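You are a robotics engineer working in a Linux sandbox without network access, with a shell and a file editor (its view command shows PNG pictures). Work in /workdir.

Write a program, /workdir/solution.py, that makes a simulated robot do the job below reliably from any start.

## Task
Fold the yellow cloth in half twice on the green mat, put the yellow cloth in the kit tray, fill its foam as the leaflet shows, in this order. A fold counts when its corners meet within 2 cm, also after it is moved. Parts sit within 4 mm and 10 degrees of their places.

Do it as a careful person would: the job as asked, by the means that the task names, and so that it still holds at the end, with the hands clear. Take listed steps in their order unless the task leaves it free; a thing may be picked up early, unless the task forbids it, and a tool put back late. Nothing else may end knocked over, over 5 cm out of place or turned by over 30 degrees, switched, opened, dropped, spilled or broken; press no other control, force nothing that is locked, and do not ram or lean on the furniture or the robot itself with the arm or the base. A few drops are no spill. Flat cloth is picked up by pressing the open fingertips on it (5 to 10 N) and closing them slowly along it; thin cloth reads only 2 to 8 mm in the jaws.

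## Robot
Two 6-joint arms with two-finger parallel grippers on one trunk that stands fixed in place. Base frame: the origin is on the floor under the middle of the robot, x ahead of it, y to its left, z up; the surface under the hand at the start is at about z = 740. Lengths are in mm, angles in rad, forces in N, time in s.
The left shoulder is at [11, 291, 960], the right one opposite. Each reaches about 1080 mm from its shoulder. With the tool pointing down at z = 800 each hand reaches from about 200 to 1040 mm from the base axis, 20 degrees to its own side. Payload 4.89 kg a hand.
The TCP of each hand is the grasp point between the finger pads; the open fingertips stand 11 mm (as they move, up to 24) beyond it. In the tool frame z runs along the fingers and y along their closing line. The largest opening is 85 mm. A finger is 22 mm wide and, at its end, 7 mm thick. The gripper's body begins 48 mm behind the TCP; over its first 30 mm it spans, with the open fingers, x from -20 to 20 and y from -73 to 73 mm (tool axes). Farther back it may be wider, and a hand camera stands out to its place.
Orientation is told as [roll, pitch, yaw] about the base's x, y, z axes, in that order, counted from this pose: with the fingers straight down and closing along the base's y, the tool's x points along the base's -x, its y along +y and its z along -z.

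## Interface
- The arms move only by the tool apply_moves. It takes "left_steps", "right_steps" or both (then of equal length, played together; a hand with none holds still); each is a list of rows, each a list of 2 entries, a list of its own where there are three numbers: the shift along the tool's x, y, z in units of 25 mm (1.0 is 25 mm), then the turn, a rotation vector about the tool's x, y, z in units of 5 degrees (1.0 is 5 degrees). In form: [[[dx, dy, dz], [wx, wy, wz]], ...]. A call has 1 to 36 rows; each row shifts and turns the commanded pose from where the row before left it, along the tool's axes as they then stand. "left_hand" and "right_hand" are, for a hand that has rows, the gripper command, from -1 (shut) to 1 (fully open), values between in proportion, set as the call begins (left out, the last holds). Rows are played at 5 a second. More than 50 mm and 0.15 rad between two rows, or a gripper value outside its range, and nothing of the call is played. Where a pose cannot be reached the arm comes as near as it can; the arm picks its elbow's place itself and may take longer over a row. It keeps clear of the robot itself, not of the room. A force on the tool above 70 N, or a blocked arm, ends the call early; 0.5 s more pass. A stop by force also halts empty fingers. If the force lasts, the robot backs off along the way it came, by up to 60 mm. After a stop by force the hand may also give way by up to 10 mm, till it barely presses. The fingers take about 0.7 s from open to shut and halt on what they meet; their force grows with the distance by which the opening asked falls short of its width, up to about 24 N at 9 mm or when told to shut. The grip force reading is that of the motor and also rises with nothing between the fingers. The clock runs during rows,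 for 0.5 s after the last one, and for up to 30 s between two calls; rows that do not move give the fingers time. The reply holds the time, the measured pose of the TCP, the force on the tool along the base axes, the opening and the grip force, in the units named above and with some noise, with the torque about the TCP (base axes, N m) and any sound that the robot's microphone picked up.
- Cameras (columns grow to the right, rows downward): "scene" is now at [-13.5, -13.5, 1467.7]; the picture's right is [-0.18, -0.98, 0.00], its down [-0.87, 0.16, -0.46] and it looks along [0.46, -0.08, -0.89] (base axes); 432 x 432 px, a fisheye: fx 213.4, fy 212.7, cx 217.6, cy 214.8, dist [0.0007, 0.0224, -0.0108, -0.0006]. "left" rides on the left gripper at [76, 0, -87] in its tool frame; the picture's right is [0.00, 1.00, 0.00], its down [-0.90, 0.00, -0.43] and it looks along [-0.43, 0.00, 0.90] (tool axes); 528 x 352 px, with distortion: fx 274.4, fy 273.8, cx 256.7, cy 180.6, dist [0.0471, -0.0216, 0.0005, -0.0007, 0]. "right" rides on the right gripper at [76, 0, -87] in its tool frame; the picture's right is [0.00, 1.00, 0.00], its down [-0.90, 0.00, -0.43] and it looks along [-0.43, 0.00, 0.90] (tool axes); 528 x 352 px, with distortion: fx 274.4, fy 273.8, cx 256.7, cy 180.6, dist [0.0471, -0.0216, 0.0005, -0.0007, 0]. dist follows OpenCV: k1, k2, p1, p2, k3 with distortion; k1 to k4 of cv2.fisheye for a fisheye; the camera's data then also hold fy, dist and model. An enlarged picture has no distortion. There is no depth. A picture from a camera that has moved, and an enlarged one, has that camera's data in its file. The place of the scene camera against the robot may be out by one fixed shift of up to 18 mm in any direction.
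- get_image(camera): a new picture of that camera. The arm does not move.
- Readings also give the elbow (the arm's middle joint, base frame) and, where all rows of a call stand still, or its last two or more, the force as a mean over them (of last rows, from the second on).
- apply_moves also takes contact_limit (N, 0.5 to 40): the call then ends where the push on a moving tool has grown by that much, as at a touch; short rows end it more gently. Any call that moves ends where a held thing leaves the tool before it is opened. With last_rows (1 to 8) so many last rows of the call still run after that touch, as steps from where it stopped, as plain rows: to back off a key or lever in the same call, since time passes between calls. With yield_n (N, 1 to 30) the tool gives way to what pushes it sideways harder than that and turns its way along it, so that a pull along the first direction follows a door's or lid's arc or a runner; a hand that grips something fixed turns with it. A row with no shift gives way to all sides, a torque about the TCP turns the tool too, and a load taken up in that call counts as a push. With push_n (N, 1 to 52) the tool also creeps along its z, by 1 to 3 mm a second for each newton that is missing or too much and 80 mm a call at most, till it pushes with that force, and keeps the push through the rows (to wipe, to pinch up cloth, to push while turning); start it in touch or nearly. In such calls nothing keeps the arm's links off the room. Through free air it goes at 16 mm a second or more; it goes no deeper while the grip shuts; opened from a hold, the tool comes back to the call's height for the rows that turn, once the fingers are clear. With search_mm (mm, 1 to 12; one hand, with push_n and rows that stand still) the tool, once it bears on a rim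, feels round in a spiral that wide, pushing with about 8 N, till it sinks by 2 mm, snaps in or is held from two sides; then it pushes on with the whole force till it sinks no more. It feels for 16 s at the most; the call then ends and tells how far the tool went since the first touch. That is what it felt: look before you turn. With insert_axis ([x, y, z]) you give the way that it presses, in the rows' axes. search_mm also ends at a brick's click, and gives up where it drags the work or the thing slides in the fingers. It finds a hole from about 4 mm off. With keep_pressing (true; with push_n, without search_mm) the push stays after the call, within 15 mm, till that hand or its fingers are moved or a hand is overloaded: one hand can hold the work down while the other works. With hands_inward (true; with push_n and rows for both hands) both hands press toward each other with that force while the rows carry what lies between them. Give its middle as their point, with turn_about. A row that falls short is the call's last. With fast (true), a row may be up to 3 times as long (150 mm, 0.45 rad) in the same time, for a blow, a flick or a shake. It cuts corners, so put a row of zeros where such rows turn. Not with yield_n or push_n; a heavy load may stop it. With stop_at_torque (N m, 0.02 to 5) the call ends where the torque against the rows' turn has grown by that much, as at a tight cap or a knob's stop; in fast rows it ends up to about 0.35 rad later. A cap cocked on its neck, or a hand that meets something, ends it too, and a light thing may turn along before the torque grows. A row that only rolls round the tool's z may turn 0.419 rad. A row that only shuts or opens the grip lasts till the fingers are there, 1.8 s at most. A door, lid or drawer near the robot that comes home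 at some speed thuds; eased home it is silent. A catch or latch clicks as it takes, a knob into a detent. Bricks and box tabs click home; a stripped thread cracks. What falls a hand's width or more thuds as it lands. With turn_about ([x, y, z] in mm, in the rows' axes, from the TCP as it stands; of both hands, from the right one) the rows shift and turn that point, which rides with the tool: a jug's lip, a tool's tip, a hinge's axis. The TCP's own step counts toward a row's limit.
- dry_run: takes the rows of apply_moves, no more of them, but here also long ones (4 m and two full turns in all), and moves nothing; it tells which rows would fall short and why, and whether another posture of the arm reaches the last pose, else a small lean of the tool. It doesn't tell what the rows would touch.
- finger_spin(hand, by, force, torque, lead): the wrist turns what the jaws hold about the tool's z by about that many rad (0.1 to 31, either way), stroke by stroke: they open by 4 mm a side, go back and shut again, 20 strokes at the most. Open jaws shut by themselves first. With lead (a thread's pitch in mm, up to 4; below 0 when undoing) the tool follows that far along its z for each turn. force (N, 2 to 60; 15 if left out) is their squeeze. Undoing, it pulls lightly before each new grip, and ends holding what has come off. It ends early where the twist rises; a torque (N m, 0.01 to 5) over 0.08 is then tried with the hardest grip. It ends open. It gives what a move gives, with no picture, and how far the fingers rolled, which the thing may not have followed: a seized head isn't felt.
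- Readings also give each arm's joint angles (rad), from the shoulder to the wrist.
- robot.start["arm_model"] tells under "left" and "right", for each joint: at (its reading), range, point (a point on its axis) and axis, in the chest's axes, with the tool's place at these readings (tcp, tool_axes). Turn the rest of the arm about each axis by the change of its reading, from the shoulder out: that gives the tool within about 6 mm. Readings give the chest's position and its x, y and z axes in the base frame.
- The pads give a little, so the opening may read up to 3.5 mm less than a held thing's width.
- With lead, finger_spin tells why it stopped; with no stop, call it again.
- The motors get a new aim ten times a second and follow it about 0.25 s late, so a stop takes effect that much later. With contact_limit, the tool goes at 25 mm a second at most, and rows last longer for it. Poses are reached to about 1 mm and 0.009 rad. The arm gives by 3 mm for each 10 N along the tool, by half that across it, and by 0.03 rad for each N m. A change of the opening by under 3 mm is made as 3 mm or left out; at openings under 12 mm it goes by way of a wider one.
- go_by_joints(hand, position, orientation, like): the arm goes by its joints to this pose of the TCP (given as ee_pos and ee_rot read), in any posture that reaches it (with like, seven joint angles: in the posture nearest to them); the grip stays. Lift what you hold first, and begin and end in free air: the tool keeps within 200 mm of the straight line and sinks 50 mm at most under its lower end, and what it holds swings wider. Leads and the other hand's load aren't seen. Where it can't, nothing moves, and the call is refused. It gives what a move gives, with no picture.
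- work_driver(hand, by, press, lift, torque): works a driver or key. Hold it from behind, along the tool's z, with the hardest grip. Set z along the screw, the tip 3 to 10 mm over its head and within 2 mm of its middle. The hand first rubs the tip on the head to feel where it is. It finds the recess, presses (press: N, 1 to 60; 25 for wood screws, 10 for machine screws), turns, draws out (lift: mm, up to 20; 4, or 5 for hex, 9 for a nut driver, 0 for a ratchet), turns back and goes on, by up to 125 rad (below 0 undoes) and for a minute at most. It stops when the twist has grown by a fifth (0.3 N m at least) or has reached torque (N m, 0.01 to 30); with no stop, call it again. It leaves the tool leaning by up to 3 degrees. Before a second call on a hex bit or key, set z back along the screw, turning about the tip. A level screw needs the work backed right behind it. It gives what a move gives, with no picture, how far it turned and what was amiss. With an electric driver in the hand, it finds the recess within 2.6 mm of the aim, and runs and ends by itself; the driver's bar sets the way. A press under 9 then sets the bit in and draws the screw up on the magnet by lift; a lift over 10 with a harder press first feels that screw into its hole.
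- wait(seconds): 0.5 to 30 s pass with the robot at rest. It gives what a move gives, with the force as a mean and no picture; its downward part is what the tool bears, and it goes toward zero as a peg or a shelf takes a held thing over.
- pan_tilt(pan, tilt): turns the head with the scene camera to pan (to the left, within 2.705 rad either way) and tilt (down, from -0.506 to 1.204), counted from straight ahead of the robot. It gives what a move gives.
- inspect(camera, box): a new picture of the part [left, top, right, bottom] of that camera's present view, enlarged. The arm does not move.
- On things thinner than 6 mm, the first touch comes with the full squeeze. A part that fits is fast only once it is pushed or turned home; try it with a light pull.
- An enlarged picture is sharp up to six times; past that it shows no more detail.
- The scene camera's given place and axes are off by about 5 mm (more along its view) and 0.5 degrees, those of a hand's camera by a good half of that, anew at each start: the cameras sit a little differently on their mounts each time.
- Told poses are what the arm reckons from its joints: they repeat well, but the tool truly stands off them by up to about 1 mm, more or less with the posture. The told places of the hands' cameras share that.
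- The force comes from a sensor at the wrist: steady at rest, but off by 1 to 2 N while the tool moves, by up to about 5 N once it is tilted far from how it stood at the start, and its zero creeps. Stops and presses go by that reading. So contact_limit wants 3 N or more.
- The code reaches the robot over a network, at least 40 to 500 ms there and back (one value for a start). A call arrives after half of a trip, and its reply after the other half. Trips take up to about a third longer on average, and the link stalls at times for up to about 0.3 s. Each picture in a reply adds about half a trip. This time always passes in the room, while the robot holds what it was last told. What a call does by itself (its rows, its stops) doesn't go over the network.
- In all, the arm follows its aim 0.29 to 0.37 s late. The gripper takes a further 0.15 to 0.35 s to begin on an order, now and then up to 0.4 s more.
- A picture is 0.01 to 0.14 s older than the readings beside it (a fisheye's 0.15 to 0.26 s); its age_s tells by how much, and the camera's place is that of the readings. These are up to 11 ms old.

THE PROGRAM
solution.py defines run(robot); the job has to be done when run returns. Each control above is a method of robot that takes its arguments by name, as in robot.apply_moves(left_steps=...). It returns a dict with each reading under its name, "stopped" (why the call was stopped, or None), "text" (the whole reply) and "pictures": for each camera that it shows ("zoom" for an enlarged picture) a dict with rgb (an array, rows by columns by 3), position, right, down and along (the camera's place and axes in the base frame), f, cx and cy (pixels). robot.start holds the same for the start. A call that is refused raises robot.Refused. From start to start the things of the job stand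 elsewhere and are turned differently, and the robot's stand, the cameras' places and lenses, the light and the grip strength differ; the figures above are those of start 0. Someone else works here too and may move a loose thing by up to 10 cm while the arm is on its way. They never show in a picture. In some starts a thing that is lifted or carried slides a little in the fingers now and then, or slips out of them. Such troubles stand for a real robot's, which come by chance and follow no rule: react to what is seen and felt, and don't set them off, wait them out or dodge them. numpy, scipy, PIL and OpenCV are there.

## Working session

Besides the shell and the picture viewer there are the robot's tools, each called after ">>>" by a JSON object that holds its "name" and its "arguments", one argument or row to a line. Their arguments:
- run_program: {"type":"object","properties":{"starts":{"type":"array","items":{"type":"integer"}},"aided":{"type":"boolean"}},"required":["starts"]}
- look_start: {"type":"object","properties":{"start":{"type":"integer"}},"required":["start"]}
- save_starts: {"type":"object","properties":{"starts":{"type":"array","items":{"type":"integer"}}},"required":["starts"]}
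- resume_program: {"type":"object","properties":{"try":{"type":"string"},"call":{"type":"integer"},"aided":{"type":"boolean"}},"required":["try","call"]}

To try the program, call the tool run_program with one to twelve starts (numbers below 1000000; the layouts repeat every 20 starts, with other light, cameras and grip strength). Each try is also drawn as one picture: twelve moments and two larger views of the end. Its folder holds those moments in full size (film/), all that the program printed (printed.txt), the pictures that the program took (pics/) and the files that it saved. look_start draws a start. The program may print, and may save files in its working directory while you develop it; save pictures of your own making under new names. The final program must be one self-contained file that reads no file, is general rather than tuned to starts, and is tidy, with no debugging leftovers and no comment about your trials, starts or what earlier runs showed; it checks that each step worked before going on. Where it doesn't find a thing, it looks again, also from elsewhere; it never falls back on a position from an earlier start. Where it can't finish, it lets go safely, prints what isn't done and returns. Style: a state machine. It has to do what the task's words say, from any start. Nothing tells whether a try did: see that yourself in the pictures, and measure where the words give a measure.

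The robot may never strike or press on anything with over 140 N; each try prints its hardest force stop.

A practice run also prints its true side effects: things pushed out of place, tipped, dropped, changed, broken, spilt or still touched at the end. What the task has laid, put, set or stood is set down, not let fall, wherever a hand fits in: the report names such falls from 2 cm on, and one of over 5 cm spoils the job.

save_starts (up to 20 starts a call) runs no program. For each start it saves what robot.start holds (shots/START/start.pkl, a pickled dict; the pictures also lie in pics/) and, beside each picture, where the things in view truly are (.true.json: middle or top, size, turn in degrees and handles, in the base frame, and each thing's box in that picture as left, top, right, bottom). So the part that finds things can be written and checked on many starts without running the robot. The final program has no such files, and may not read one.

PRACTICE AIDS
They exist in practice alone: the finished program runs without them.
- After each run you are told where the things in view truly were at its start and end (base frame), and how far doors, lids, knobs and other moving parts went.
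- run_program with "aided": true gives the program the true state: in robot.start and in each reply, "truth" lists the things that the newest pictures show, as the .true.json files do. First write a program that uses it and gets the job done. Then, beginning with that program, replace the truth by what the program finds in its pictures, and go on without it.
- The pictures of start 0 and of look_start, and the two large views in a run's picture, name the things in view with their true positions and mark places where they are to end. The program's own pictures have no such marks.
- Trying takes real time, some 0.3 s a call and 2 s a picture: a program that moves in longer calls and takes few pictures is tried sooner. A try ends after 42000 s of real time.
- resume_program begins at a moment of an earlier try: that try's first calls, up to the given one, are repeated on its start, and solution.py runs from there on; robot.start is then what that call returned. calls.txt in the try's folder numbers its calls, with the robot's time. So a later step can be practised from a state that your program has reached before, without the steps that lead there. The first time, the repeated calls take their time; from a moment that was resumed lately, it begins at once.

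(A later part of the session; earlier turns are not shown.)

```bash
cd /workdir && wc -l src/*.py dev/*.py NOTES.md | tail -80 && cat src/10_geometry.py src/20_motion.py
```

```text
   127 src/10_geometry.py
   191 src/20_motion.py
   182 src/30_eyes.py
   301 src/40_cloth.py
   158 src/45_shapes.py
   202 src/50_kit.py
    66 dev/c1.py
     9 dev/cal.py
    17 dev/e1.py
    10 dev/e2.py
    28 dev/e3.py
     2 dev/e4.py
    20 dev/e5.py
    15 dev/env.py
    55 dev/f1.py
    30 dev/f2.py
    15 dev/f3.py
    35 dev/f4.py
    45 dev/f5.py
    16 dev/f6.py
    21 dev/fake.py
    27 dev/g1.py
    22 dev/g2.py
    28 dev/g3.py
    17 dev/g4.py
    18 dev/ga.py
    10 dev/h1.py
     7 dev/h2.py
    10 dev/h3.py
    19 dev/h4.py
     3 dev/h5.py
     9 dev/j1.py
    15 dev/j2.py
    12 dev/k1.py
    35 dev/k2.py
    26 dev/k3.py
    29 dev/k4.py
     3 dev/k5.py
     3 dev/k6.py
     9 dev/k7.py
    28 dev/k8.py
    61 dev/lib0.py
    46 dev/m1.py
    13 dev/m2.py
    15 dev/mont.py
    52 dev/old_body.py
   214 dev/old_core.py
    33 dev/p1.py
    16 dev/p2.py
    18 dev/r1.py
     3 dev/r2.py
    16 dev/r3.py
    26 dev/r4.py
    29 dev/r5.py
    16 dev/r6.py
    11 dev/rows.py
    27 dev/spade.py
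    18 dev/t1.py
    16 dev/t_cloth.py
    15 dev/t_parts.py
    15 dev/t_vis.py
    19 dev/t_vis2.py
    15 dev/t_vis3.py
    13 dev/v1.py
    33 dev/vis0.py
    61 dev/wrap.py
    15 dev/x.py
    80 NOTES.md
  2771 total
"""Fold the yellow cloth twice, lay it in the kit tray and fill the tray's foam.

Lengths are in mm and angles in degrees. A pose is (tip, axes): the point between
the shut fingertips and the tool's axes, both in the base frame.
"""
from collections import Counter, namedtuple
from contextlib import suppress
from itertools import product

import cv2
import numpy as np
from scipy.optimize import least_squares
from scipy.spatial.transform import Rotation

HANDS = ("left", "right")
SIDE = {"left": 1.0, "right": -1.0}
UP = np.array([0.0, 0.0, 1.0])
TOOL_DOWN = np.diag([-1.0, 1.0, -1.0])
FULL_OPEN = 85.0
TIP = 24.0              # shut fingertips beyond the TCP
ROW_TIME = 0.2
MAX_ROWS = 36
STILL = [[0, 0, 0], [0, 0, 0]]
STIFFNESS = 3.3         # of the arm along the tool, N/mm

TABLE = 740.0
MAT = TABLE + 4
FOAM = TABLE + 30
CLOTH = 300.0           # side of the open cloth
HOVER = TABLE + 120     # fingertips stand over everything on the table from here up
CLEAR = TABLE + 170     # and travel at this height


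class StepFailed(Exception):
    """A step did not work out."""


class HoldLost(StepFailed):
    """What the fingers held has left them."""


# ---------------------------------------------------------------- geometry

def vec(*values):
    return np.array(values, float)


def at(point, z):
    return vec(point[0], point[1], z)


def norm(v):
    return float(np.linalg.norm(v))


def unit(v):
    return np.asarray(v, float) / max(norm(v), 1e-9)


def heading(degrees):
    return vec(np.cos(np.radians(degrees)), np.sin(np.radians(degrees)))


def bearing(v):
    return float(np.degrees(np.arctan2(v[1], v[0])))


def left_of(v):
    return vec(-v[1], v[0])


def wrap(angle, period=360.0):
    return (angle + period / 2) % period - period / 2


def tool(yaw=0.0, pitch=0.0):
    """Tool axes; with no yaw the hand camera is on the robot's side of the fingers."""
    return Rotation.from_euler("yz", [pitch, yaw], degrees=True).as_matrix() @ TOOL_DOWN


def leaned(axes, toward, degrees):
    """Tool axes with the wrist leaned over in a level direction."""
    return Rotation.from_rotvec(at(left_of(unit(toward)), 0) * np.radians(degrees)).as_matrix() @ axes


def room(balls, others):
    """The least room between two sets of balls, each in rows of x, y, z, radius."""
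    return (np.linalg.norm(balls[:, None, :3] - others[:, :3], axis=2) - balls[:, None, 3] - others[:, 3]).min()


class Frame:
    """A place on the table with a direction ahead."""

    def __init__(self, origin, yaw):
        self.origin, self.yaw = np.asarray(origin, float), yaw
        self.ahead, self.left = heading(yaw), heading(yaw + 90)

    def point(self, ahead, left):
        return self.origin + ahead * self.ahead + left * self.left

    def moved(self, ahead, left=0.0, turn=0.0):
        return Frame(self.point(ahead, left), self.yaw + turn)

    def local(self, points):
        return (points - self.origin) @ np.stack([self.ahead, self.left], 1)


def area(outline):
    return cv2.contourArea(outline.astype(np.float32))


def centroid(outline):
    moments = cv2.moments(outline.astype(np.float32))
    return vec(moments["m10"], moments["m01"]) / moments["m00"]


def extreme(outline, direction):
    return outline[np.argmax(outline @ direction)]


def box(outline, yaw=0.0):
    """The smallest rectangle round an outline: its frame, turned nearest to yaw, and its size."""
    centre, _, angle = cv2.minAreaRect(outline.astype(np.float32))
    frame = Frame(centre, yaw + wrap(angle - yaw, 90))
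    return frame, np.ptp(frame.local(outline), axis=0)


# ------------------------------------------------------------------ motion

def drawn_back(opening):
    """How far the fingertips stand behind their shut place."""
    return 13 * (max(opening - 12, 0) / (FULL_OPEN - 12)) ** 2.15


class Body:
    """Where the arms' links are for a pose of the tool."""

    def __init__(self, start):
        model = start["arm_model"]
        self.base = {hand: vec(*model[hand]["point"][0]) + start["chest position"] for hand in HANDS}
        point, axis, tcp = (np.array(model["left"][key]) for key in ("point", "axis", "tcp"))
        self.upper_arm = norm(np.cross(point[3] - point[1], axis[1]))
        self.forearm = norm(point[4] - point[3])
        self.offset = abs((tcp - point[0]) @ axis[1])
        self.wrist = abs((point[6] - point[5]) @ axis[5])
        self.hand = abs((tcp - point[5]) @ axis[6]) + TIP
        self.wall = -np.inf     # y of the wall on the right, once it has been seen

    def swing(self, hand, tip, axes):
        """The direction in which the arm points."""
        out = (tip - self.hand * axes[:, 2] - self.base[hand])[:2]
        return bearing(out) + SIDE[hand] * np.degrees(np.arcsin(min(1.0, self.offset / norm(out))))

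    def joints(self, hand, tip, axes):
        """The three wrist joints from the hand inward, and the elbow."""
        across = at(heading(self.swing(hand, tip, axes) + 90), 0)
        top = tip - self.hand * axes[:, 2]
        middle = top - self.wrist * unit(np.cross(axes[:, 2], across))
        inner = middle + SIDE[hand] * self.offset * across
        span = inner - self.base[hand]
        along = (self.upper_arm ** 2 - self.forearm ** 2 + span @ span) / (2 * norm(span))
        rise = np.sqrt(max(self.upper_arm ** 2 - along ** 2, 0.0))
        return top, middle, inner, self.base[hand] + along * unit(span) + rise * np.cross(unit(span), across)

    def numbers(self, hand, tip, axes):
        """A pose as x, y, z, the yaw within the wrist's range, and the lean toward x and y."""
        lean = unit(-axes[:2, 2]) * np.degrees(np.arccos(min(1.0, -axes[2, 2])))
        yaw = bearing(-leaned(axes, lean, -norm(lean))[:2, 0])
        swing = self.swing(hand, tip, axes)
        return vec(*tip, swing + wrap(yaw - swing), *lean)

    @staticmethod
    def pose(numbers):
        return numbers[:3], leaned(tool(numbers[3]), numbers[4:], norm(numbers[4:]))

    def reaches(self, hand, tip, axes, margin=10.0):
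        span = norm(self.joints(hand, tip, axes)[2] - self.base[hand])
        twist = self.numbers(hand, tip, axes)[3] - self.swing(hand, tip, axes)
        return span < self.upper_arm + self.forearm - 3 - margin and abs(twist) < 175 - margin

    def balls(self, hand, tip, axes):
        """Rows of x, y, z, radius that cover the arm from the elbow to the fingers."""
        top, middle, inner, elbow = self.joints(hand, tip, axes)
        links = [(tip - 190 * axes[:, 2], top - 20 * axes[:, 2]), (top, middle + 20 * unit(middle - top)),
                 (middle + 20 * unit(middle - inner), inner + 20 * unit(inner - middle)), (inner, elbow)]
        balls = [[*p, 56.0] for a, b in links for p in np.linspace(a, b, int(norm(b - a) / 25) + 2)]
        for x, y, z, radius in ((0, 0, 134, 42), (70, 0, 119, 35), (0, -48, 89, 25), (0, 48, 89, 25), (0, 0, 45, 25)):
            balls.append([*(tip + axes @ vec(x, y, -z)), radius])
        return np.array(balls)

    def gap(self, poses):
        """The least room that the arms have to each other and to the wall."""
        left, right = (self.balls(hand, *poses[hand]) for hand in HANDS)
        return min(room(left, right), (right[:, 1] - right[:, 3]).min() - self.wall)


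class Arms:
    """Moves given in the base frame, played as the robot's rows. A path is a list of {hand: pose}."""

    LEAST_GAP = 8.0
    PARK = {hand: (vec(520, 340 * SIDE[hand] + 50, CLEAR + 60), tool(-40 * SIDE[hand])) for hand in HANDS}

    def __init__(self, robot):
        self.robot = robot
        self.reading = robot.start
        self.body = Body(robot.start)

    def axes(self, hand):
        return Rotation.from_euler("xyz", self.reading[hand + "_ee_rot"]).as_matrix() @ TOOL_DOWN

    def tip(self, hand):
        return self.reading[hand + "_ee_pos"] + TIP * self.axes(hand)[:, 2]

    def poses(self):
        return {hand: (self.tip(hand), self.axes(hand)) for hand in HANDS}

    def width(self, hand):
        return self.reading[hand + "_width"]

    def squeeze(self, hand):
        return self.reading[hand + "_grasp_force"]

    def force(self, hand):
        return vec(*self.reading[hand + "_contact_force"])

    def trace(self, path, speed=220.0, turn_rate=40.0, start=None):
        """Both hands' poses row by row, from where they are along a path, eased in and out."""
        stops = [start or self.poses()]
        for poses in path:
            stops.append({**stops[-1], **poses})
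        numbers = np.array([[self.body.numbers(hand, *stop[hand]) for hand in HANDS] for stop in stops])
        legs = np.diff(numbers, axis=0)
        times = np.maximum(np.linalg.norm(legs[..., :3], axis=2) / speed,
                           np.linalg.norm(legs[..., 3:], axis=2) / turn_rate).max(1) + 1e-4
        count = 1
        while True:
            pace = np.minimum(1.0, 0.4 * np.minimum(np.arange(count) + 1, count - np.arange(count)))
            if pace.sum() * ROW_TIME >= times.sum():
                break
            count += 1
        marks = np.interp(np.cumsum(pace) / pace.sum() * times.sum(), [0, *np.cumsum(times)], range(len(stops)))
        trace = [stops[0]]
        for mark in marks:
            leg = min(int(mark), len(legs) - 1)
            trace.append(dict(zip(HANDS, map(self.body.pose, numbers[leg] + (mark - leg) * legs[leg]))))
        return trace

    def is_free(self, trace):
        gaps = [self.body.gap(poses) for poses in trace]
        return min(gaps) > min(self.LEAST_GAP, gaps[0] - 3)

    def play(self, rows, opening=None, **options):
        """Play rows. A stop is told if the call asked for one, and fails the step otherwise."""
        grips = {} if opening is None else {hand + "_hand": 2 * opening / FULL_OPEN - 1 for hand in rows}
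        for first in range(0, max(map(len, rows.values())), MAX_ROWS):
            steps = {hand + "_steps": rows[hand][first:first + MAX_ROWS] for hand in rows}
            self.reading = self.robot.apply_moves(**steps, **grips, **options)
            if "out of reach" in self.reading["text"]:
                raise StepFailed("a pose is out of reach")
            if self.reading["stopped"]:
                if "left the tool" in self.reading["stopped"]:
                    raise HoldLost(self.reading["stopped"])
                if not options:
                    raise StepFailed(self.reading["stopped"])
                break
        return self.reading["stopped"]

    @staticmethod
    def row(before, after):
        (tip, axes), (new_tip, new_axes) = before, after
        shift = axes.T @ (new_tip - tip - TIP * (new_axes - axes)[:, 2])
        turn = Rotation.from_matrix(axes.T @ new_axes).as_rotvec(degrees=True)
        return [(shift / 25).tolist(), (turn / 5).tolist()]

    def follow(self, path, speed=220.0, opening=None, **options):
        trace = self.trace(path, speed)
        if not self.is_free(trace):
            raise StepFailed("the arms have no room")
        rows = {hand: [self.row(before[hand], after[hand]) for before, after in zip(trace, trace[1:])]
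                for hand in HANDS if any(hand in poses for poses in path)}
        return self.play(rows, opening, **options)

    def shift(self, hands, offset, **options):
        return self.follow([{hand: (self.tip(hand) + offset, self.axes(hand)) for hand in hands}], **options)

    def rest(self, hands, rows, opening=None, **options):
        return self.play({hand: [STILL] * rows for hand in hands}, opening, **options)

    def nudge(self, offsets, opening=None):
        """Shift each hand a little and wait for steady readings."""
        rows = {hand: [[(self.axes(hand).T @ offset / 25).tolist(), [0, 0, 0]]] + [STILL] * 2 for hand, offset in offsets.items()}
        with suppress(HoldLost):
            self.play(rows, opening)

    def can_stand(self, hand, tip, axes):
        """Whether a hand can come down to a pose while the other one is parked."""
        return (self.body.reaches(hand, at(tip, max(tip[2], CLEAR)), axes)
                and self.body.gap({**self.PARK, hand: (tip, axes)}) > self.LEAST_GAP + 4)

    def can_follow(self, path, start=None, margin=0.0):
        trace = self.trace(path, start=start)
        return self.is_free(trace) and all(self.body.reaches(hand, *poses[hand], margin) for poses in trace for hand in path[-1])

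    def travel(self, goals, opening=None, height=CLEAR):
        """Up, across and down to the goals, by a wider way where the arms would meet."""
        def raised(poses, aside=0.0):
            return {hand: (at(poses[hand][0] + vec(-aside, SIDE[hand] * aside, 0), max(poses[hand][0][2], height)),
                           poses[hand][1]) for hand in goals}

        now = self.poses()
        one_first = ([{hand: pose}] for hand, pose in raised(goals).items())
        for way in ([], [raised(now, 60), raised(goals, 60)], *one_first, [self.PARK]):
            path = [raised(now), *way, raised(goals), goals]
            if self.can_follow(path):
                break
        self.follow(path, opening=opening)
```

```bash
cd /workdir && cat src/30_eyes.py src/40_cloth.py
```

```text
# ----------------------------------------------------------------- cameras

def project(picture, points):
    """Pixels of base-frame points."""
    ray = np.asarray(points, float) - picture["position"]
    depth = ray @ picture["along"]
    ahead = depth > 1
    depth = np.where(ahead, depth, 1.0)
    x, y = ray @ picture["right"] / depth, ray @ picture["down"] / depth
    if picture.get("model") == "fisheye":
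        radius = np.hypot(x, y) + 1e-9
        angle = np.arctan(radius)
        gain = angle * np.polyval([*picture["dist"][::-1], 1.0], angle ** 2) / radius
        x, y = x * gain, y * gain
    elif "dist" in picture:
        k1, k2, p1, p2, k3 = picture["dist"]
        r2 = np.minimum(x * x + y * y, 2.0)
        gain = np.polyval([k3, k2, k1, 1.0], r2)
        x, y = (x * gain + 2 * p1 * x * y + p2 * (r2 + 2 * x * x),
                y * gain + p1 * (r2 + 2 * y * y) + 2 * p2 * x * y)
    column = np.where(ahead, picture["cx"] + picture["f"] * x, -1e4)
    return np.stack([column, picture["cy"] + picture.get("fy", picture["f"]) * y], -1)


def sample(picture, points):
    """The colours that a picture shows at a grid of base-frame points, and which of them it shows at all."""
    pixels = project(picture, points).astype(np.float32)
    height, width = picture["rgb"].shape[:2]
    seen = ((pixels >= 0) & (pixels <= (width - 1, height - 1))).all(-1)
    if "fingers" in picture:
        aside, below = picture["fingers"] * picture["f"]
        seen &= (np.abs(pixels[..., 0] - picture["cx"]) < aside) | (pixels[..., 1] - picture["cy"] < below)
    return cv2.remap(picture["rgb"].astype(np.float32), pixels, None, cv2.INTER_LINEAR), seen


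class Plan:
    """A picture redrawn to scale on a level plane: rows run along x, columns along y."""

    def __init__(self, picture, centre, half, z, step=1.0):
        self.step = step
        self.origin = np.asarray(centre[:2], float) - half
        line = np.arange(int(2 * half / step) + 1) * step
        grid = np.broadcast_arrays(self.origin[0] + line[:, None], self.origin[1] + line[None, :], z)
        self.rgb, self.seen = sample(picture, np.stack(grid, -1))

    def points(self, cells):
        """Base-frame x, y of (column, row) cells."""
        return self.origin + np.asarray(cells, float).reshape(-1, 2)[:, ::-1] * self.step

    def outlines(self, mask, least_area):
        """Outlines of a mask's patches, the largest first."""
        contours, _ = cv2.findContours(mask.astype(np.uint8), cv2.RETR_EXTERNAL, cv2.CHAIN_APPROX_NONE)
        outlines = sorted(map(self.points, contours), key=area, reverse=True)
        return [outline for outline in outlines if area(outline) > least_area]


def channels(rgb, blur=1.0):
    return cv2.split(cv2.GaussianBlur(rgb.astype(np.float32), (0, 0), blur) + 1)


def yellow(rgb):
    r, g, b = channels(rgb)
    return (r > 0.85 * g) & (r < 1.55 * g) & (b < 0.66 * g) & (g > 25)


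def mat_green(rgb):
    r, g, b = channels(rgb, 2.0)
    return (g > 1.3 * r) & (g > 1.05 * b) & (g > 25)


def tray_dark(rgb):
    r, g, b = channels(rgb, 2.0)
    dark = (g < 0.6 * np.percentile(g, 90)) & (g > 2) & (np.maximum(g, b) < 1.45 * r)
    return cv2.morphologyEx(np.uint8(dark & ~mat_green(rgb)), cv2.MORPH_OPEN, cv2.getStructuringElement(cv2.MORPH_ELLIPSE, (75, 75)))


class Eyes:
    """Pictures, those of the hand cameras corrected for how each sits on its mount."""

    CAMERA = vec(76, 0, -87 - TIP)      # from the fingertips, in the tool's axes
    SIGHT = unit(vec(-0.26, 0, 0.97))   # the middle of what it sees past the fingers
    FINGERS = vec(0.33, 0.15)           # open, they hide what is farther aside and down, in focal lengths

    def __init__(self, robot, arms):
        self.robot, self.arms = robot, arms
        self.mount = {hand: np.zeros(6) for hand in HANDS}

    @staticmethod
    def view_axes(picture):
        return np.stack([picture[key] for key in ("right", "down", "along")], 1)

    def corrected(self, picture, mount):
        axes = self.view_axes(picture)
        right, down, along = (axes @ Rotation.from_rotvec(mount[3:], degrees=True).as_matrix()).T
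        return dict(picture, position=picture["position"] + axes @ mount[:3], right=right, down=down, along=along)

    def picture(self, hand):
        return self.corrected(self.robot.get_image(camera=hand)["pictures"][hand], self.mount[hand])

    def look(self, hand, point, distance, yaw=0.0, slant=0.0):
        """A picture of a point from as near that slant as the hand gets, with the other hand away."""
        for lean, toward in product(range(0, 50, 5), ((self.arms.body.base[hand] - point)[:2], heading(90))):
            axes = leaned(tool(yaw, 15 - slant), toward, lean)
            tip = point - axes @ (self.CAMERA + distance * self.SIGHT)
            tip[2] = max(tip[2], HOVER)
            if self.arms.can_stand(hand, tip, axes):
                break
        self.arms.travel({**self.arms.PARK, hand: (tip, axes)}, FULL_OPEN)
        self.arms.rest([hand], 1)
        return dict(self.picture(hand), fingers=self.FINGERS)

    def survey(self, colour, least_area, near=(700, 0)):
        """The middle of the nearest patch of a colour on the table, found with the head camera."""
        self.arms.travel(self.arms.PARK)
        for pan, tilt in ((0.0, 0.9), (0.5, 0.8), (-0.5, 0.8)):
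            self.robot.pan_tilt(pan=pan, tilt=tilt)
            plan = Plan(self.robot.get_image(camera="scene")["pictures"]["scene"], vec(700, 0), 520, MAT, 2.0)
            middles = [centroid(cv2.convexHull(np.float32(outline))) for outline in plan.outlines(colour(plan.rgb), least_area)]
            if middles:
                return min(middles, key=lambda middle: norm(middle - near))
        raise StepFailed(f"nothing {colour.__name__.replace('_', ' ')} is in sight")

    def find_mat(self, place):
        for shift in (vec(0, 0), vec(-40, 40), vec(40, -40)):
            plan = Plan(self.look("left", at(place + shift, MAT), 430), place, 360, MAT, 2.0)
            patches = plan.outlines(mat_green(plan.rgb), 3000)
            if patches:
                mat, size = box(np.concatenate(patches))
                if size.min() > 1.2 * CLOTH:
                    return mat
        raise StepFailed("the mat's edges are not in sight")

    def calibrate(self, hand, spot):
        """Find the mount's error that makes the mat's lines agree in pictures from several sides."""
        self.mount[hand] = np.zeros(6)
        views = []
        for yaw, pitch, height in ((-120, 0, 110), (-60, 20, 210), (0, -10, 110), (60, 10, 130)):
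            pose = at(spot, MAT + height), tool(SIDE[hand] * yaw, pitch)
            self.arms.travel({**self.arms.PARK, hand: pose}, 0, MAT + 110 if views else CLEAR)
            self.arms.rest([hand], 1)
            picture = self.picture(hand)
            plan = Plan(picture, spot, 220, MAT, 0.5)
            views.append((picture, plan.points(self.crossings(plan))))

        def on_mat(picture, points, mount):
            new = self.corrected(picture, mount)
            rays = np.insert(points, 2, MAT, 1) - picture["position"]
            rays = rays @ self.view_axes(picture) @ self.view_axes(new).T
            return (new["position"] + rays * (MAT - new["position"][2]) / rays[:, 2:])[:, :2]

        pairs = [(i, j, np.argwhere(np.linalg.norm(views[i][1][:, None] - views[j][1], axis=2) < 22))
                 for i in range(len(views)) for j in range(i)]

        def misfit(mount):
            points = [on_mat(*view, mount) for view in views]
            errors = [points[i][match[:, 0]] - points[j][match[:, 1]] for i, j, match in pairs]
            return np.concatenate([np.concatenate(errors).ravel(), mount[:3] / 15, mount[3:] / 1.5])

        fit = least_squares(misfit, least_squares(misfit, np.zeros(6), loss="soft_l1").x, loss="cauchy", f_scale=0.3)
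        DEV("calibrate", hand, fit.x.round(2).tolist(), len(fit.fun), np.sum(np.abs(fit.fun) < 0.5), np.median(np.abs(fit.fun)).round(3))
        if np.sum(np.abs(fit.fun) < 0.5) < 40:
            raise StepFailed(f"the {hand} camera sees too little of the mat")
        self.mount[hand] = fit.x

    @staticmethod
    def crossings(plan):
        """The cells where the mat's lines cross."""
        grey = np.log(plan.rgb.sum(2) + 10)
        lines = cv2.GaussianBlur(grey, (0, 0), 3)
        xx, xy, yy = (cv2.Sobel(lines, cv2.CV_32F, 2 - order, order) for order in range(3))
        peak = -(xx + yy) / 2 - np.hypot((xx - yy) / 2, xy)
        on_mat = cv2.erode(mat_green(plan.rgb).astype(np.uint8), np.ones((31, 31)), borderValue=0) > 0
        tops = (peak == cv2.dilate(peak, np.ones((81, 81)))) & on_mat
        cells = []
        for row, column in np.argwhere(tops & (peak > 0.4 * np.max(peak[tops], initial=0))):
            near = lines[row - 1:row + 2, column - 1:column + 2]
            slope = vec(near[1, 2] - near[1, 0], near[2, 1] - near[0, 1]) / 2
            bend = vec(near[1, 2] + near[1, 0], near[2, 1] + near[0, 1]) - 2 * near[1, 1]
            cells.append(vec(column, row) - slope / bend)
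        return cells


# ------------------------------------------------------------------- cloth

class Pair:
    """Both hands side by side on the cloth; its frame lies midway between them."""

    def __init__(self, left, right, splay=0.0, yaws=(-90.0, 90.0)):
        self.frame = Frame((left + right) / 2, bearing(left - right) - 90)
        self.half = norm(left - right) / 2
        self.splay = dict(zip(HANDS, np.broadcast_to(splay, 2)))
        self.yaws = dict(zip(HANDS, yaws))

    def poses(self, frame, height, lean=0.0):
        """The hands about a frame, at a height over the mat, the wrists leaned back."""
        poses = {}
        for hand in HANDS:
            axes = leaned(tool(frame.yaw + self.yaws[hand]), SIDE[hand] * frame.left, self.splay[hand])
            poses[hand] = at(frame.point(0, SIDE[hand] * self.half), MAT + height), leaned(axes, -frame.ahead, lean)
        return poses

    def along(self, frame, stations):
        """The path through stations (ahead of a frame, height, lean)."""
        return [self.poses(frame.moved(ahead), height, lean) for ahead, height, lean in stations]

    def toward(self, goal, share):
        """A frame part of the way from the pair's own to another one."""
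        start = self.frame
        return Frame(start.origin + share * (goal.origin - start.origin), start.yaw + share * wrap(goal.yaw - start.yaw))

    def carried(self, goal, heights, leans):
        """The path to another frame, with the heights and leans spread evenly along it."""
        return [self.poses(self.toward(goal, share), *(np.interp(share, np.linspace(0, 1, len(values)), values)
                                                       for values in (heights, leans))) for share in np.linspace(0, 1, 9)]


def edge_point(outline, frame, left=0.0):
    """Where the outline ends straight ahead of a frame, so far to the left."""
    local = frame.local(outline)
    near = local[np.abs(local[:, 1] - left) < 6]
    if not len(near):
        raise StepFailed("the cloth has an odd shape")
    return frame.point(near[:, 0].max(), left)


def edge_direction(outline, corner, inward):
    """The way the outline runs from a corner, to the side that leads more inward."""
    start = np.roll(outline, -np.argmin(np.linalg.norm(outline - corner, axis=1)), 0)
    ways = [unit(side[np.argmax(np.linalg.norm(side - corner, axis=1) > 60)] - corner) for side in (start, start[::-1])]
    return max(ways, key=lambda way: way @ inward)


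class Cloth:
    """Opening, folding and stowing the cloth."""

    PRESS = 3.5
    FLAP = 48.0         # a pleat this far from the hem falls open again by its weight
    INSET = 13.0        # of a pinch from the side
    HELD = 0.8          # the jaws read more than this with cloth in them

    def __init__(self, arms, eyes, mat):
        self.arms, self.eyes, self.mat = arms, eyes, mat
        self.home = Frame((min(mat.origin[0] - 40, 710), max(mat.origin[1] - 75, 20)), mat.yaw)
        self.place = mat.origin
        self.outline = None
        self.wanted = {}
        self.trail = mat.ahead      # the side that trailed when it was last laid, and so lies open

    def look(self, distance=420.0, thickness=2.0):
        for _ in range(4):
            picture = self.eyes.look("left", at(self.place, MAT), distance)
            plan = Plan(picture, self.place, 260, MAT + thickness)
            outlines = plan.outlines(yellow(plan.rgb), 5000)
            if not outlines:
                self.place = self.eyes.survey(yellow, 5000)
                continue
            aim, self.place, self.outline = self.place, centroid(outlines[0]), outlines[0]
            if norm(self.place - aim) < 45:
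                DEV("look", round(area(self.outline)), box(self.outline)[1].round(), box(self.outline)[0].yaw, TRUE())
                SAVE(plan, "look")
                return
        raise StepFailed("the cloth is not in full view")

    def check_hold(self, hands=HANDS):
        if not all(self.HELD < self.arms.width(hand) < 14 for hand in hands):
            raise StepFailed("the cloth is not in the fingers")

    def bear(self, hands, opening, next_opening):
        """Close the fingertips a little and even out their press on the cloth; tells how far off it is then."""
        def excess(hand):
            return self.arms.force(hand)[2] - self.wanted[hand]

        growth = drawn_back(opening) - drawn_back(next_opening)
        self.arms.nudge({hand: (growth + excess(hand) / STIFFNESS) * UP for hand in hands}, next_opening)
        return max(abs(excess(hand)) for hand in hands)

    def press(self, poses, opening, force=PRESS, height=MAT + 110):
        """Set the open fingertips on the cloth."""
        self.arms.travel({hand: (tip + 30 * UP, axes) for hand, (tip, axes) in poses.items()}, opening, height)
        self.arms.rest(poses, 2)
        self.wanted.update({hand: self.arms.force(hand)[2] + force for hand in poses})
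        self.arms.follow([{hand: (tip - drawn_back(opening) * UP, axes) for hand, (tip, axes) in poses.items()}], speed=100)
        if not any(self.bear(poses, opening, opening) < 1 for _ in range(14)):
            raise StepFailed("the fingertips do not rest on the cloth")
        DEV("  pressed", {h: round(self.arms.tip(h)[2] - MAT + drawn_back(opening), 1) for h in poses})

    def tighten(self, hands):
        """Jaws that have halted on loose cloth squeeze fully only on a new order."""
        slack = [hand for hand in hands if self.arms.squeeze(hand) < 15]
        if slack:
            self.arms.rest(slack, 1, 3.1)
            self.arms.rest(slack, 1, 0)

    def shut(self, hands):
        self.arms.rest(hands, 1, 0)
        self.tighten(hands)

    def close(self, hands, opening):
        """Close the pressed fingertips step by step; tells which hands caught nothing."""
        openings = [*np.linspace(opening, 14, round((opening - 14) / 9) + 1), 0]
        for before, after in zip(openings, openings[1:]):
            self.bear(hands, before, after)
        self.tighten(hands)
        DEV("  take", {h: (self.arms.width(h), self.arms.squeeze(h)) for h in hands}, TRUE())
        return [hand for hand in hands if self.arms.width(hand) < self.HELD]

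    def pinch(self, poses, openings, force=PRESS, height=MAT + 110):
        """Pinch up the top layer; a hand that misses tries the next opening."""
        for opening in openings:
            self.press(poses, opening, force, height)
            poses = {hand: poses[hand] for hand in self.close(poses, opening)}
            if not poses:
                return
        raise StepFailed("the fingers did not catch the cloth")

    def let_go(self, hands=HANDS):
        """Open the jaws at once, so that the pleat in them springs out, and leave upward."""
        self.arms.rest(hands, 5, 70)
        self.arms.shift(hands, 50 * UP, speed=120)

    def set_down(self):
        """Lay whatever the fingers still hold on the mat, trailing, and let it go."""
        hands = [hand for hand in HANDS if self.HELD < self.arms.width(hand) < 14]
        if hands:
            middle = np.mean([self.arms.tip(hand) for hand in hands], 0)
            onward = 1 if middle[0] < self.home.origin[0] else -1
            self.arms.shift(HANDS, at(self.home.point(110 * onward, 0), MAT + 25) - middle, speed=120)
            self.place, self.trail = self.home.origin, -onward * self.home.ahead
        self.let_go()

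    def corners(self, outward, fan=45.0):
        return [extreme(self.outline, heading(outward + turn)) for turn in (fan, -fan)]

    def draw_near(self):
        """Drag the cloth by its near end toward the robot, till both hands reach its far end."""
        way = unit(vec(200, 0) - self.place)
        near = self.outline[self.outline @ way > (self.outline @ way).max() - 70].mean(0) - 8 * way
        ends = list(zip(HANDS, self.corners(0)))
        pull = next((pull for pull in range(0, 250, 10)
                     if all(self.arms.body.reaches(hand, at(end + pull * way, MAT + 130), tool()) for hand, end in ends)), 250) + 40
        self.pinch({"left": (at(near, MAT + 8), tool())}, (60, 70, 80))
        self.arms.follow([{"left": (at(near + run * way, MAT + 17), tool())} for run in (0, pull)], speed=140)
        self.let_go(["left"])
        self.place, self.trail = self.place + pull * way, -way

    def open_end(self):
        """The middle of the edge that trailed, facing outward, and that edge's length."""
        left, right = self.corners(box(self.outline, bearing(self.trail))[0].yaw)
        return Frame((left + right) / 2, bearing(left - right) - 90), norm(left - right)

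    def lies_open(self):
        """Whether the cloth lies at its full width; the tuck at the end that was held falls out later."""
        end, length = self.open_end()
        ahead, left = end.local(self.outline).T
        if length < CLOTH - 8 or ahead.max() > 9 or ahead.min() > -0.8 * CLOTH:
            return False
        DEV("  widths", length, [round(np.ptp(left[np.abs(ahead + share * CLOTH) < 3])) for share in (0.1, 0.25, 0.5, 0.7)])
        return all(abs(np.ptp(left[np.abs(ahead + share * CLOTH) < 3]) - CLOTH) < 6 for share in (0.25, 0.5, 0.7))

    def lift_plans(self, corners):
        """Ways to take two corners and hang the cloth over the mat: (grips, pair, direction to lay it, path)."""
        for ends, yaws in product(sorted((corners, corners[::-1]), key=lambda ends: -ends[0][1]),
                                  ((-90, 90), (90, 90), (-90, -90))):
            inward = unit(self.place - (ends[0] + ends[1]) / 2)
            sides = [edge_direction(self.outline, corner, inward) for corner in ends]
            spots = [corner + self.FLAP * side + self.INSET * left_of(side) * np.sign(left_of(side) @ (self.place - corner))
                     for corner, side in zip(ends, sides)]
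            pair = Pair(*spots, np.interp(norm(spots[0] - spots[1]), (80, 180), (14, 0)), yaws)
            onward = -np.sign(pair.frame.ahead @ inward)
            grips = {hand: (at(spot, MAT + 4), leaned(tool(bearing(-onward * side) + pair.yaws[hand]),
                                                      SIDE[hand] * pair.frame.left, pair.splay[hand]))
                     for hand, spot, side in zip(HANDS, spots, sides)}
            start = {hand: (tip + 60 * UP, axes) for hand, (tip, axes) in grips.items()}
            pair.frame = pair.frame.moved(-40 * onward)
            path = pair.carried(self.home.moved(-150 * onward), (120, 215, 275, 290), (0, 0 if onward > 0 else 22))
            if self.arms.body.gap(start) > 2 * self.arms.LEAST_GAP and self.arms.can_follow(path, start, 10):
                yield grips, pair, onward, path

    def shake_out(self, crosswise=False):
        """Lift the cloth by the ends of its fullest edge, let it hang taut and lay it down trailing."""
        yaw = box(self.outline, bearing(self.trail))[0].yaw
        edges = [self.corners(yaw + turn, 50) for turn in (0, 90, -90, 180)]
        if not crosswise:
            edges = edges[:1]
        else:
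            edges.sort(key=lambda edge: abs(norm(np.subtract(*edge)) - CLOTH))
        plan = next((plan for edge in edges for plan in self.lift_plans(edge)), None)
        if plan is None:
            return self.draw_near()
        grips, pair, onward, path = plan
        DEV("  edges", [round(norm(np.subtract(*e))) for e in edges], [g[0] for g in grips.values()], pair.yaws)
        self.pinch(grips, (50, 56, 62))
        self.arms.follow(path)
        hang, lean = self.home.moved(-150 * onward), 0 if onward > 0 else 22
        pair.half, pair.splay = 145, dict.fromkeys(HANDS, 0)
        self.arms.follow([pair.poses(hang, 290, lean)], speed=20, contact_limit=3)
        pair.half = norm(self.arms.tip("left") - self.arms.tip("right")) / 2 - 1
        DEV("  gap", round(2 * pair.half + 2), onward, [self.arms.width(h) for h in HANDS], TRUE())
        self.arms.follow([pair.poses(hang.moved(onward * run), height, lean if height > 180 else 0) for run, height in
                          ((-15, 255), (30, 212), (160, 75), (220, 24), (250, 10))], speed=150)
        self.arms.rest(HANDS, 4, 26)
        self.arms.follow([pair.poses(hang.moved(onward * run), height) for run, height in ((295, 16), (295, 60))], speed=90)
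        self.place, self.trail = self.home.origin, -onward * self.home.ahead

    def spread(self):
        for _ in range(7):
            self.look()
            if self.lies_open():
                return
            try:
                self.shake_out()
            except HoldLost as e:
                DEV("LOST", e)
                self.set_down()
        raise StepFailed("the cloth does not lie open")

    def lay_folded(self, pair, goal):
        """Lift the pinched line till both halves hang together, lay them down trailing and leave the fold at the goal."""
        self.arms.follow([pair.poses(pair.frame, 20), pair.poses(pair.frame, 175, 10)], speed=110)
        self.arms.follow(pair.carried(goal.moved(235), (175, 147), (10, 30)), speed=150)
        self.arms.rest(HANDS, 2)
        DEV("  hangs", [self.arms.width(h) for h in HANDS], self.arms.tip("right"), TRUE())
        self.check_hold()
        self.arms.follow(pair.along(goal, ((230, 137, 30), (180, 128, 30), (140, 118, 30), (100, 106, 30), (75, 92, 30),
                                           (45, 60, 30), (27, 25, 28), (16, 10, 25), (0, 8, 22))), speed=90)
        self.arms.rest(HANDS, 1, 20)
        self.arms.follow(pair.along(goal, ((-28, 60, 22), (-40, 120, 0))), speed=100)
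        self.place, self.trail = goal.point(60, 0), goal.ahead

    def fold_once(self):
        middles = [self.open_end()[0].moved(-CLOTH / 2, 0, turn) for turn in (90, -90)]
        ends = [edge_point(self.outline, middle) - 12 * middle.ahead for middle in middles]
        pair = Pair(*sorted(ends, key=lambda end: -end[1]), yaws=(90, 90))
        self.pinch(pair.poses(pair.frame, 2), (39, 42, 45), 5)
        self.lay_folded(pair, Frame((self.mat.origin[0] - 42, max(self.mat.origin[1], 180)), self.mat.yaw - 90))
        self.look(thickness=3)

    def fold_twice(self):
        """A pinch takes one layer only, so at the open edge the top one is creased and slid aside to bare the lower."""
        middle = self.open_end()[0]
        hems, fold = edge_point(self.outline, middle), edge_point(self.outline, middle.moved(0, 0, 180))
        out, axes = middle.ahead, tool(middle.yaw + 180)
        self.arms.travel(self.arms.PARK)
        self.press({"right": (at(hems - 14 * out, MAT + 3), axes)}, 39, 4)
        self.arms.nudge({"right": at(-26 * out, 0)})
        self.close(["right"], 39)
        self.arms.rest(["right"], 1, 39)
        self.arms.follow([{"right": (at(hems - inset * out, MAT + 30), axes)} for inset in (38, 7)])
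        pair = Pair(fold + 22 * out, hems - 7 * out, splay=(2, 0))
        self.pinch(pair.poses(pair.frame, 2), (40, 42, 44), 6.5)
        SHOT("inner")
        self.lay_folded(pair, Frame((self.mat.origin[0] - 145, max(self.mat.origin[1] - 120, 20)), self.mat.yaw))
        self.look(300, 8)

    def stow(self, bay):
        """Scoop the folded cloth up by its second fold and draw it over the foam into the tray."""
        frame = box(self.outline, bearing(-self.trail))[0]
        right, left = (frame.local(corner)[1] for corner in self.corners(frame.yaw, 60))
        pair = Pair(edge_point(self.outline, frame, left + 19), edge_point(self.outline, frame, right - 14), (9, -5))
        opening = 32
        poses = {hand: (tip + opening / 2 * axes[:, 1] * np.sign(axes[2, 1]), axes)
                 for hand, (tip, axes) in pair.poses(pair.frame.moved(-10), 6.2, 35).items()}
        self.arms.travel({hand: (tip + 30 * UP, axes) for hand, (tip, axes) in poses.items()}, opening, MAT + 110)
        self.arms.follow([poses], speed=60)
        self.arms.shift(HANDS, at(15 * pair.frame.ahead, 0), speed=25)
        self.shut(HANDS)
        SHOT("shut")
        DEV("  shut", [self.arms.width(h) for h in HANDS], TRUE())
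        self.check_hold()
        lift = pair.poses(pair.frame.moved(30), 50, 30)
        pair.frame = pair.frame.moved(80)
        self.arms.follow([lift, *pair.carried(bay.moved(170), (170, 195, 195, 178), (20, 40))], speed=120)
        self.arms.rest(HANDS, 2)
        DEV("  hangs", [self.arms.width(h) for h in HANDS], self.arms.tip("right"), TRUE())
        self.arms.follow(pair.along(bay, ((170, 163, 40), (130, 153, 40), (98, 138, 38), (65, 108, 35), (0, 50, 25),
                                          (-35, 24, 12), (-50, 9, 4), (-64, 8, 0))), speed=70)
        DEV("  laid", [self.arms.force(h) for h in HANDS], TRUE())
        self.arms.rest(HANDS, 1, 18)
        self.arms.shift(HANDS, 50 * UP, speed=60)
        self.place, self.trail = bay.origin, bay.ahead
        self.look(300, 8)
```

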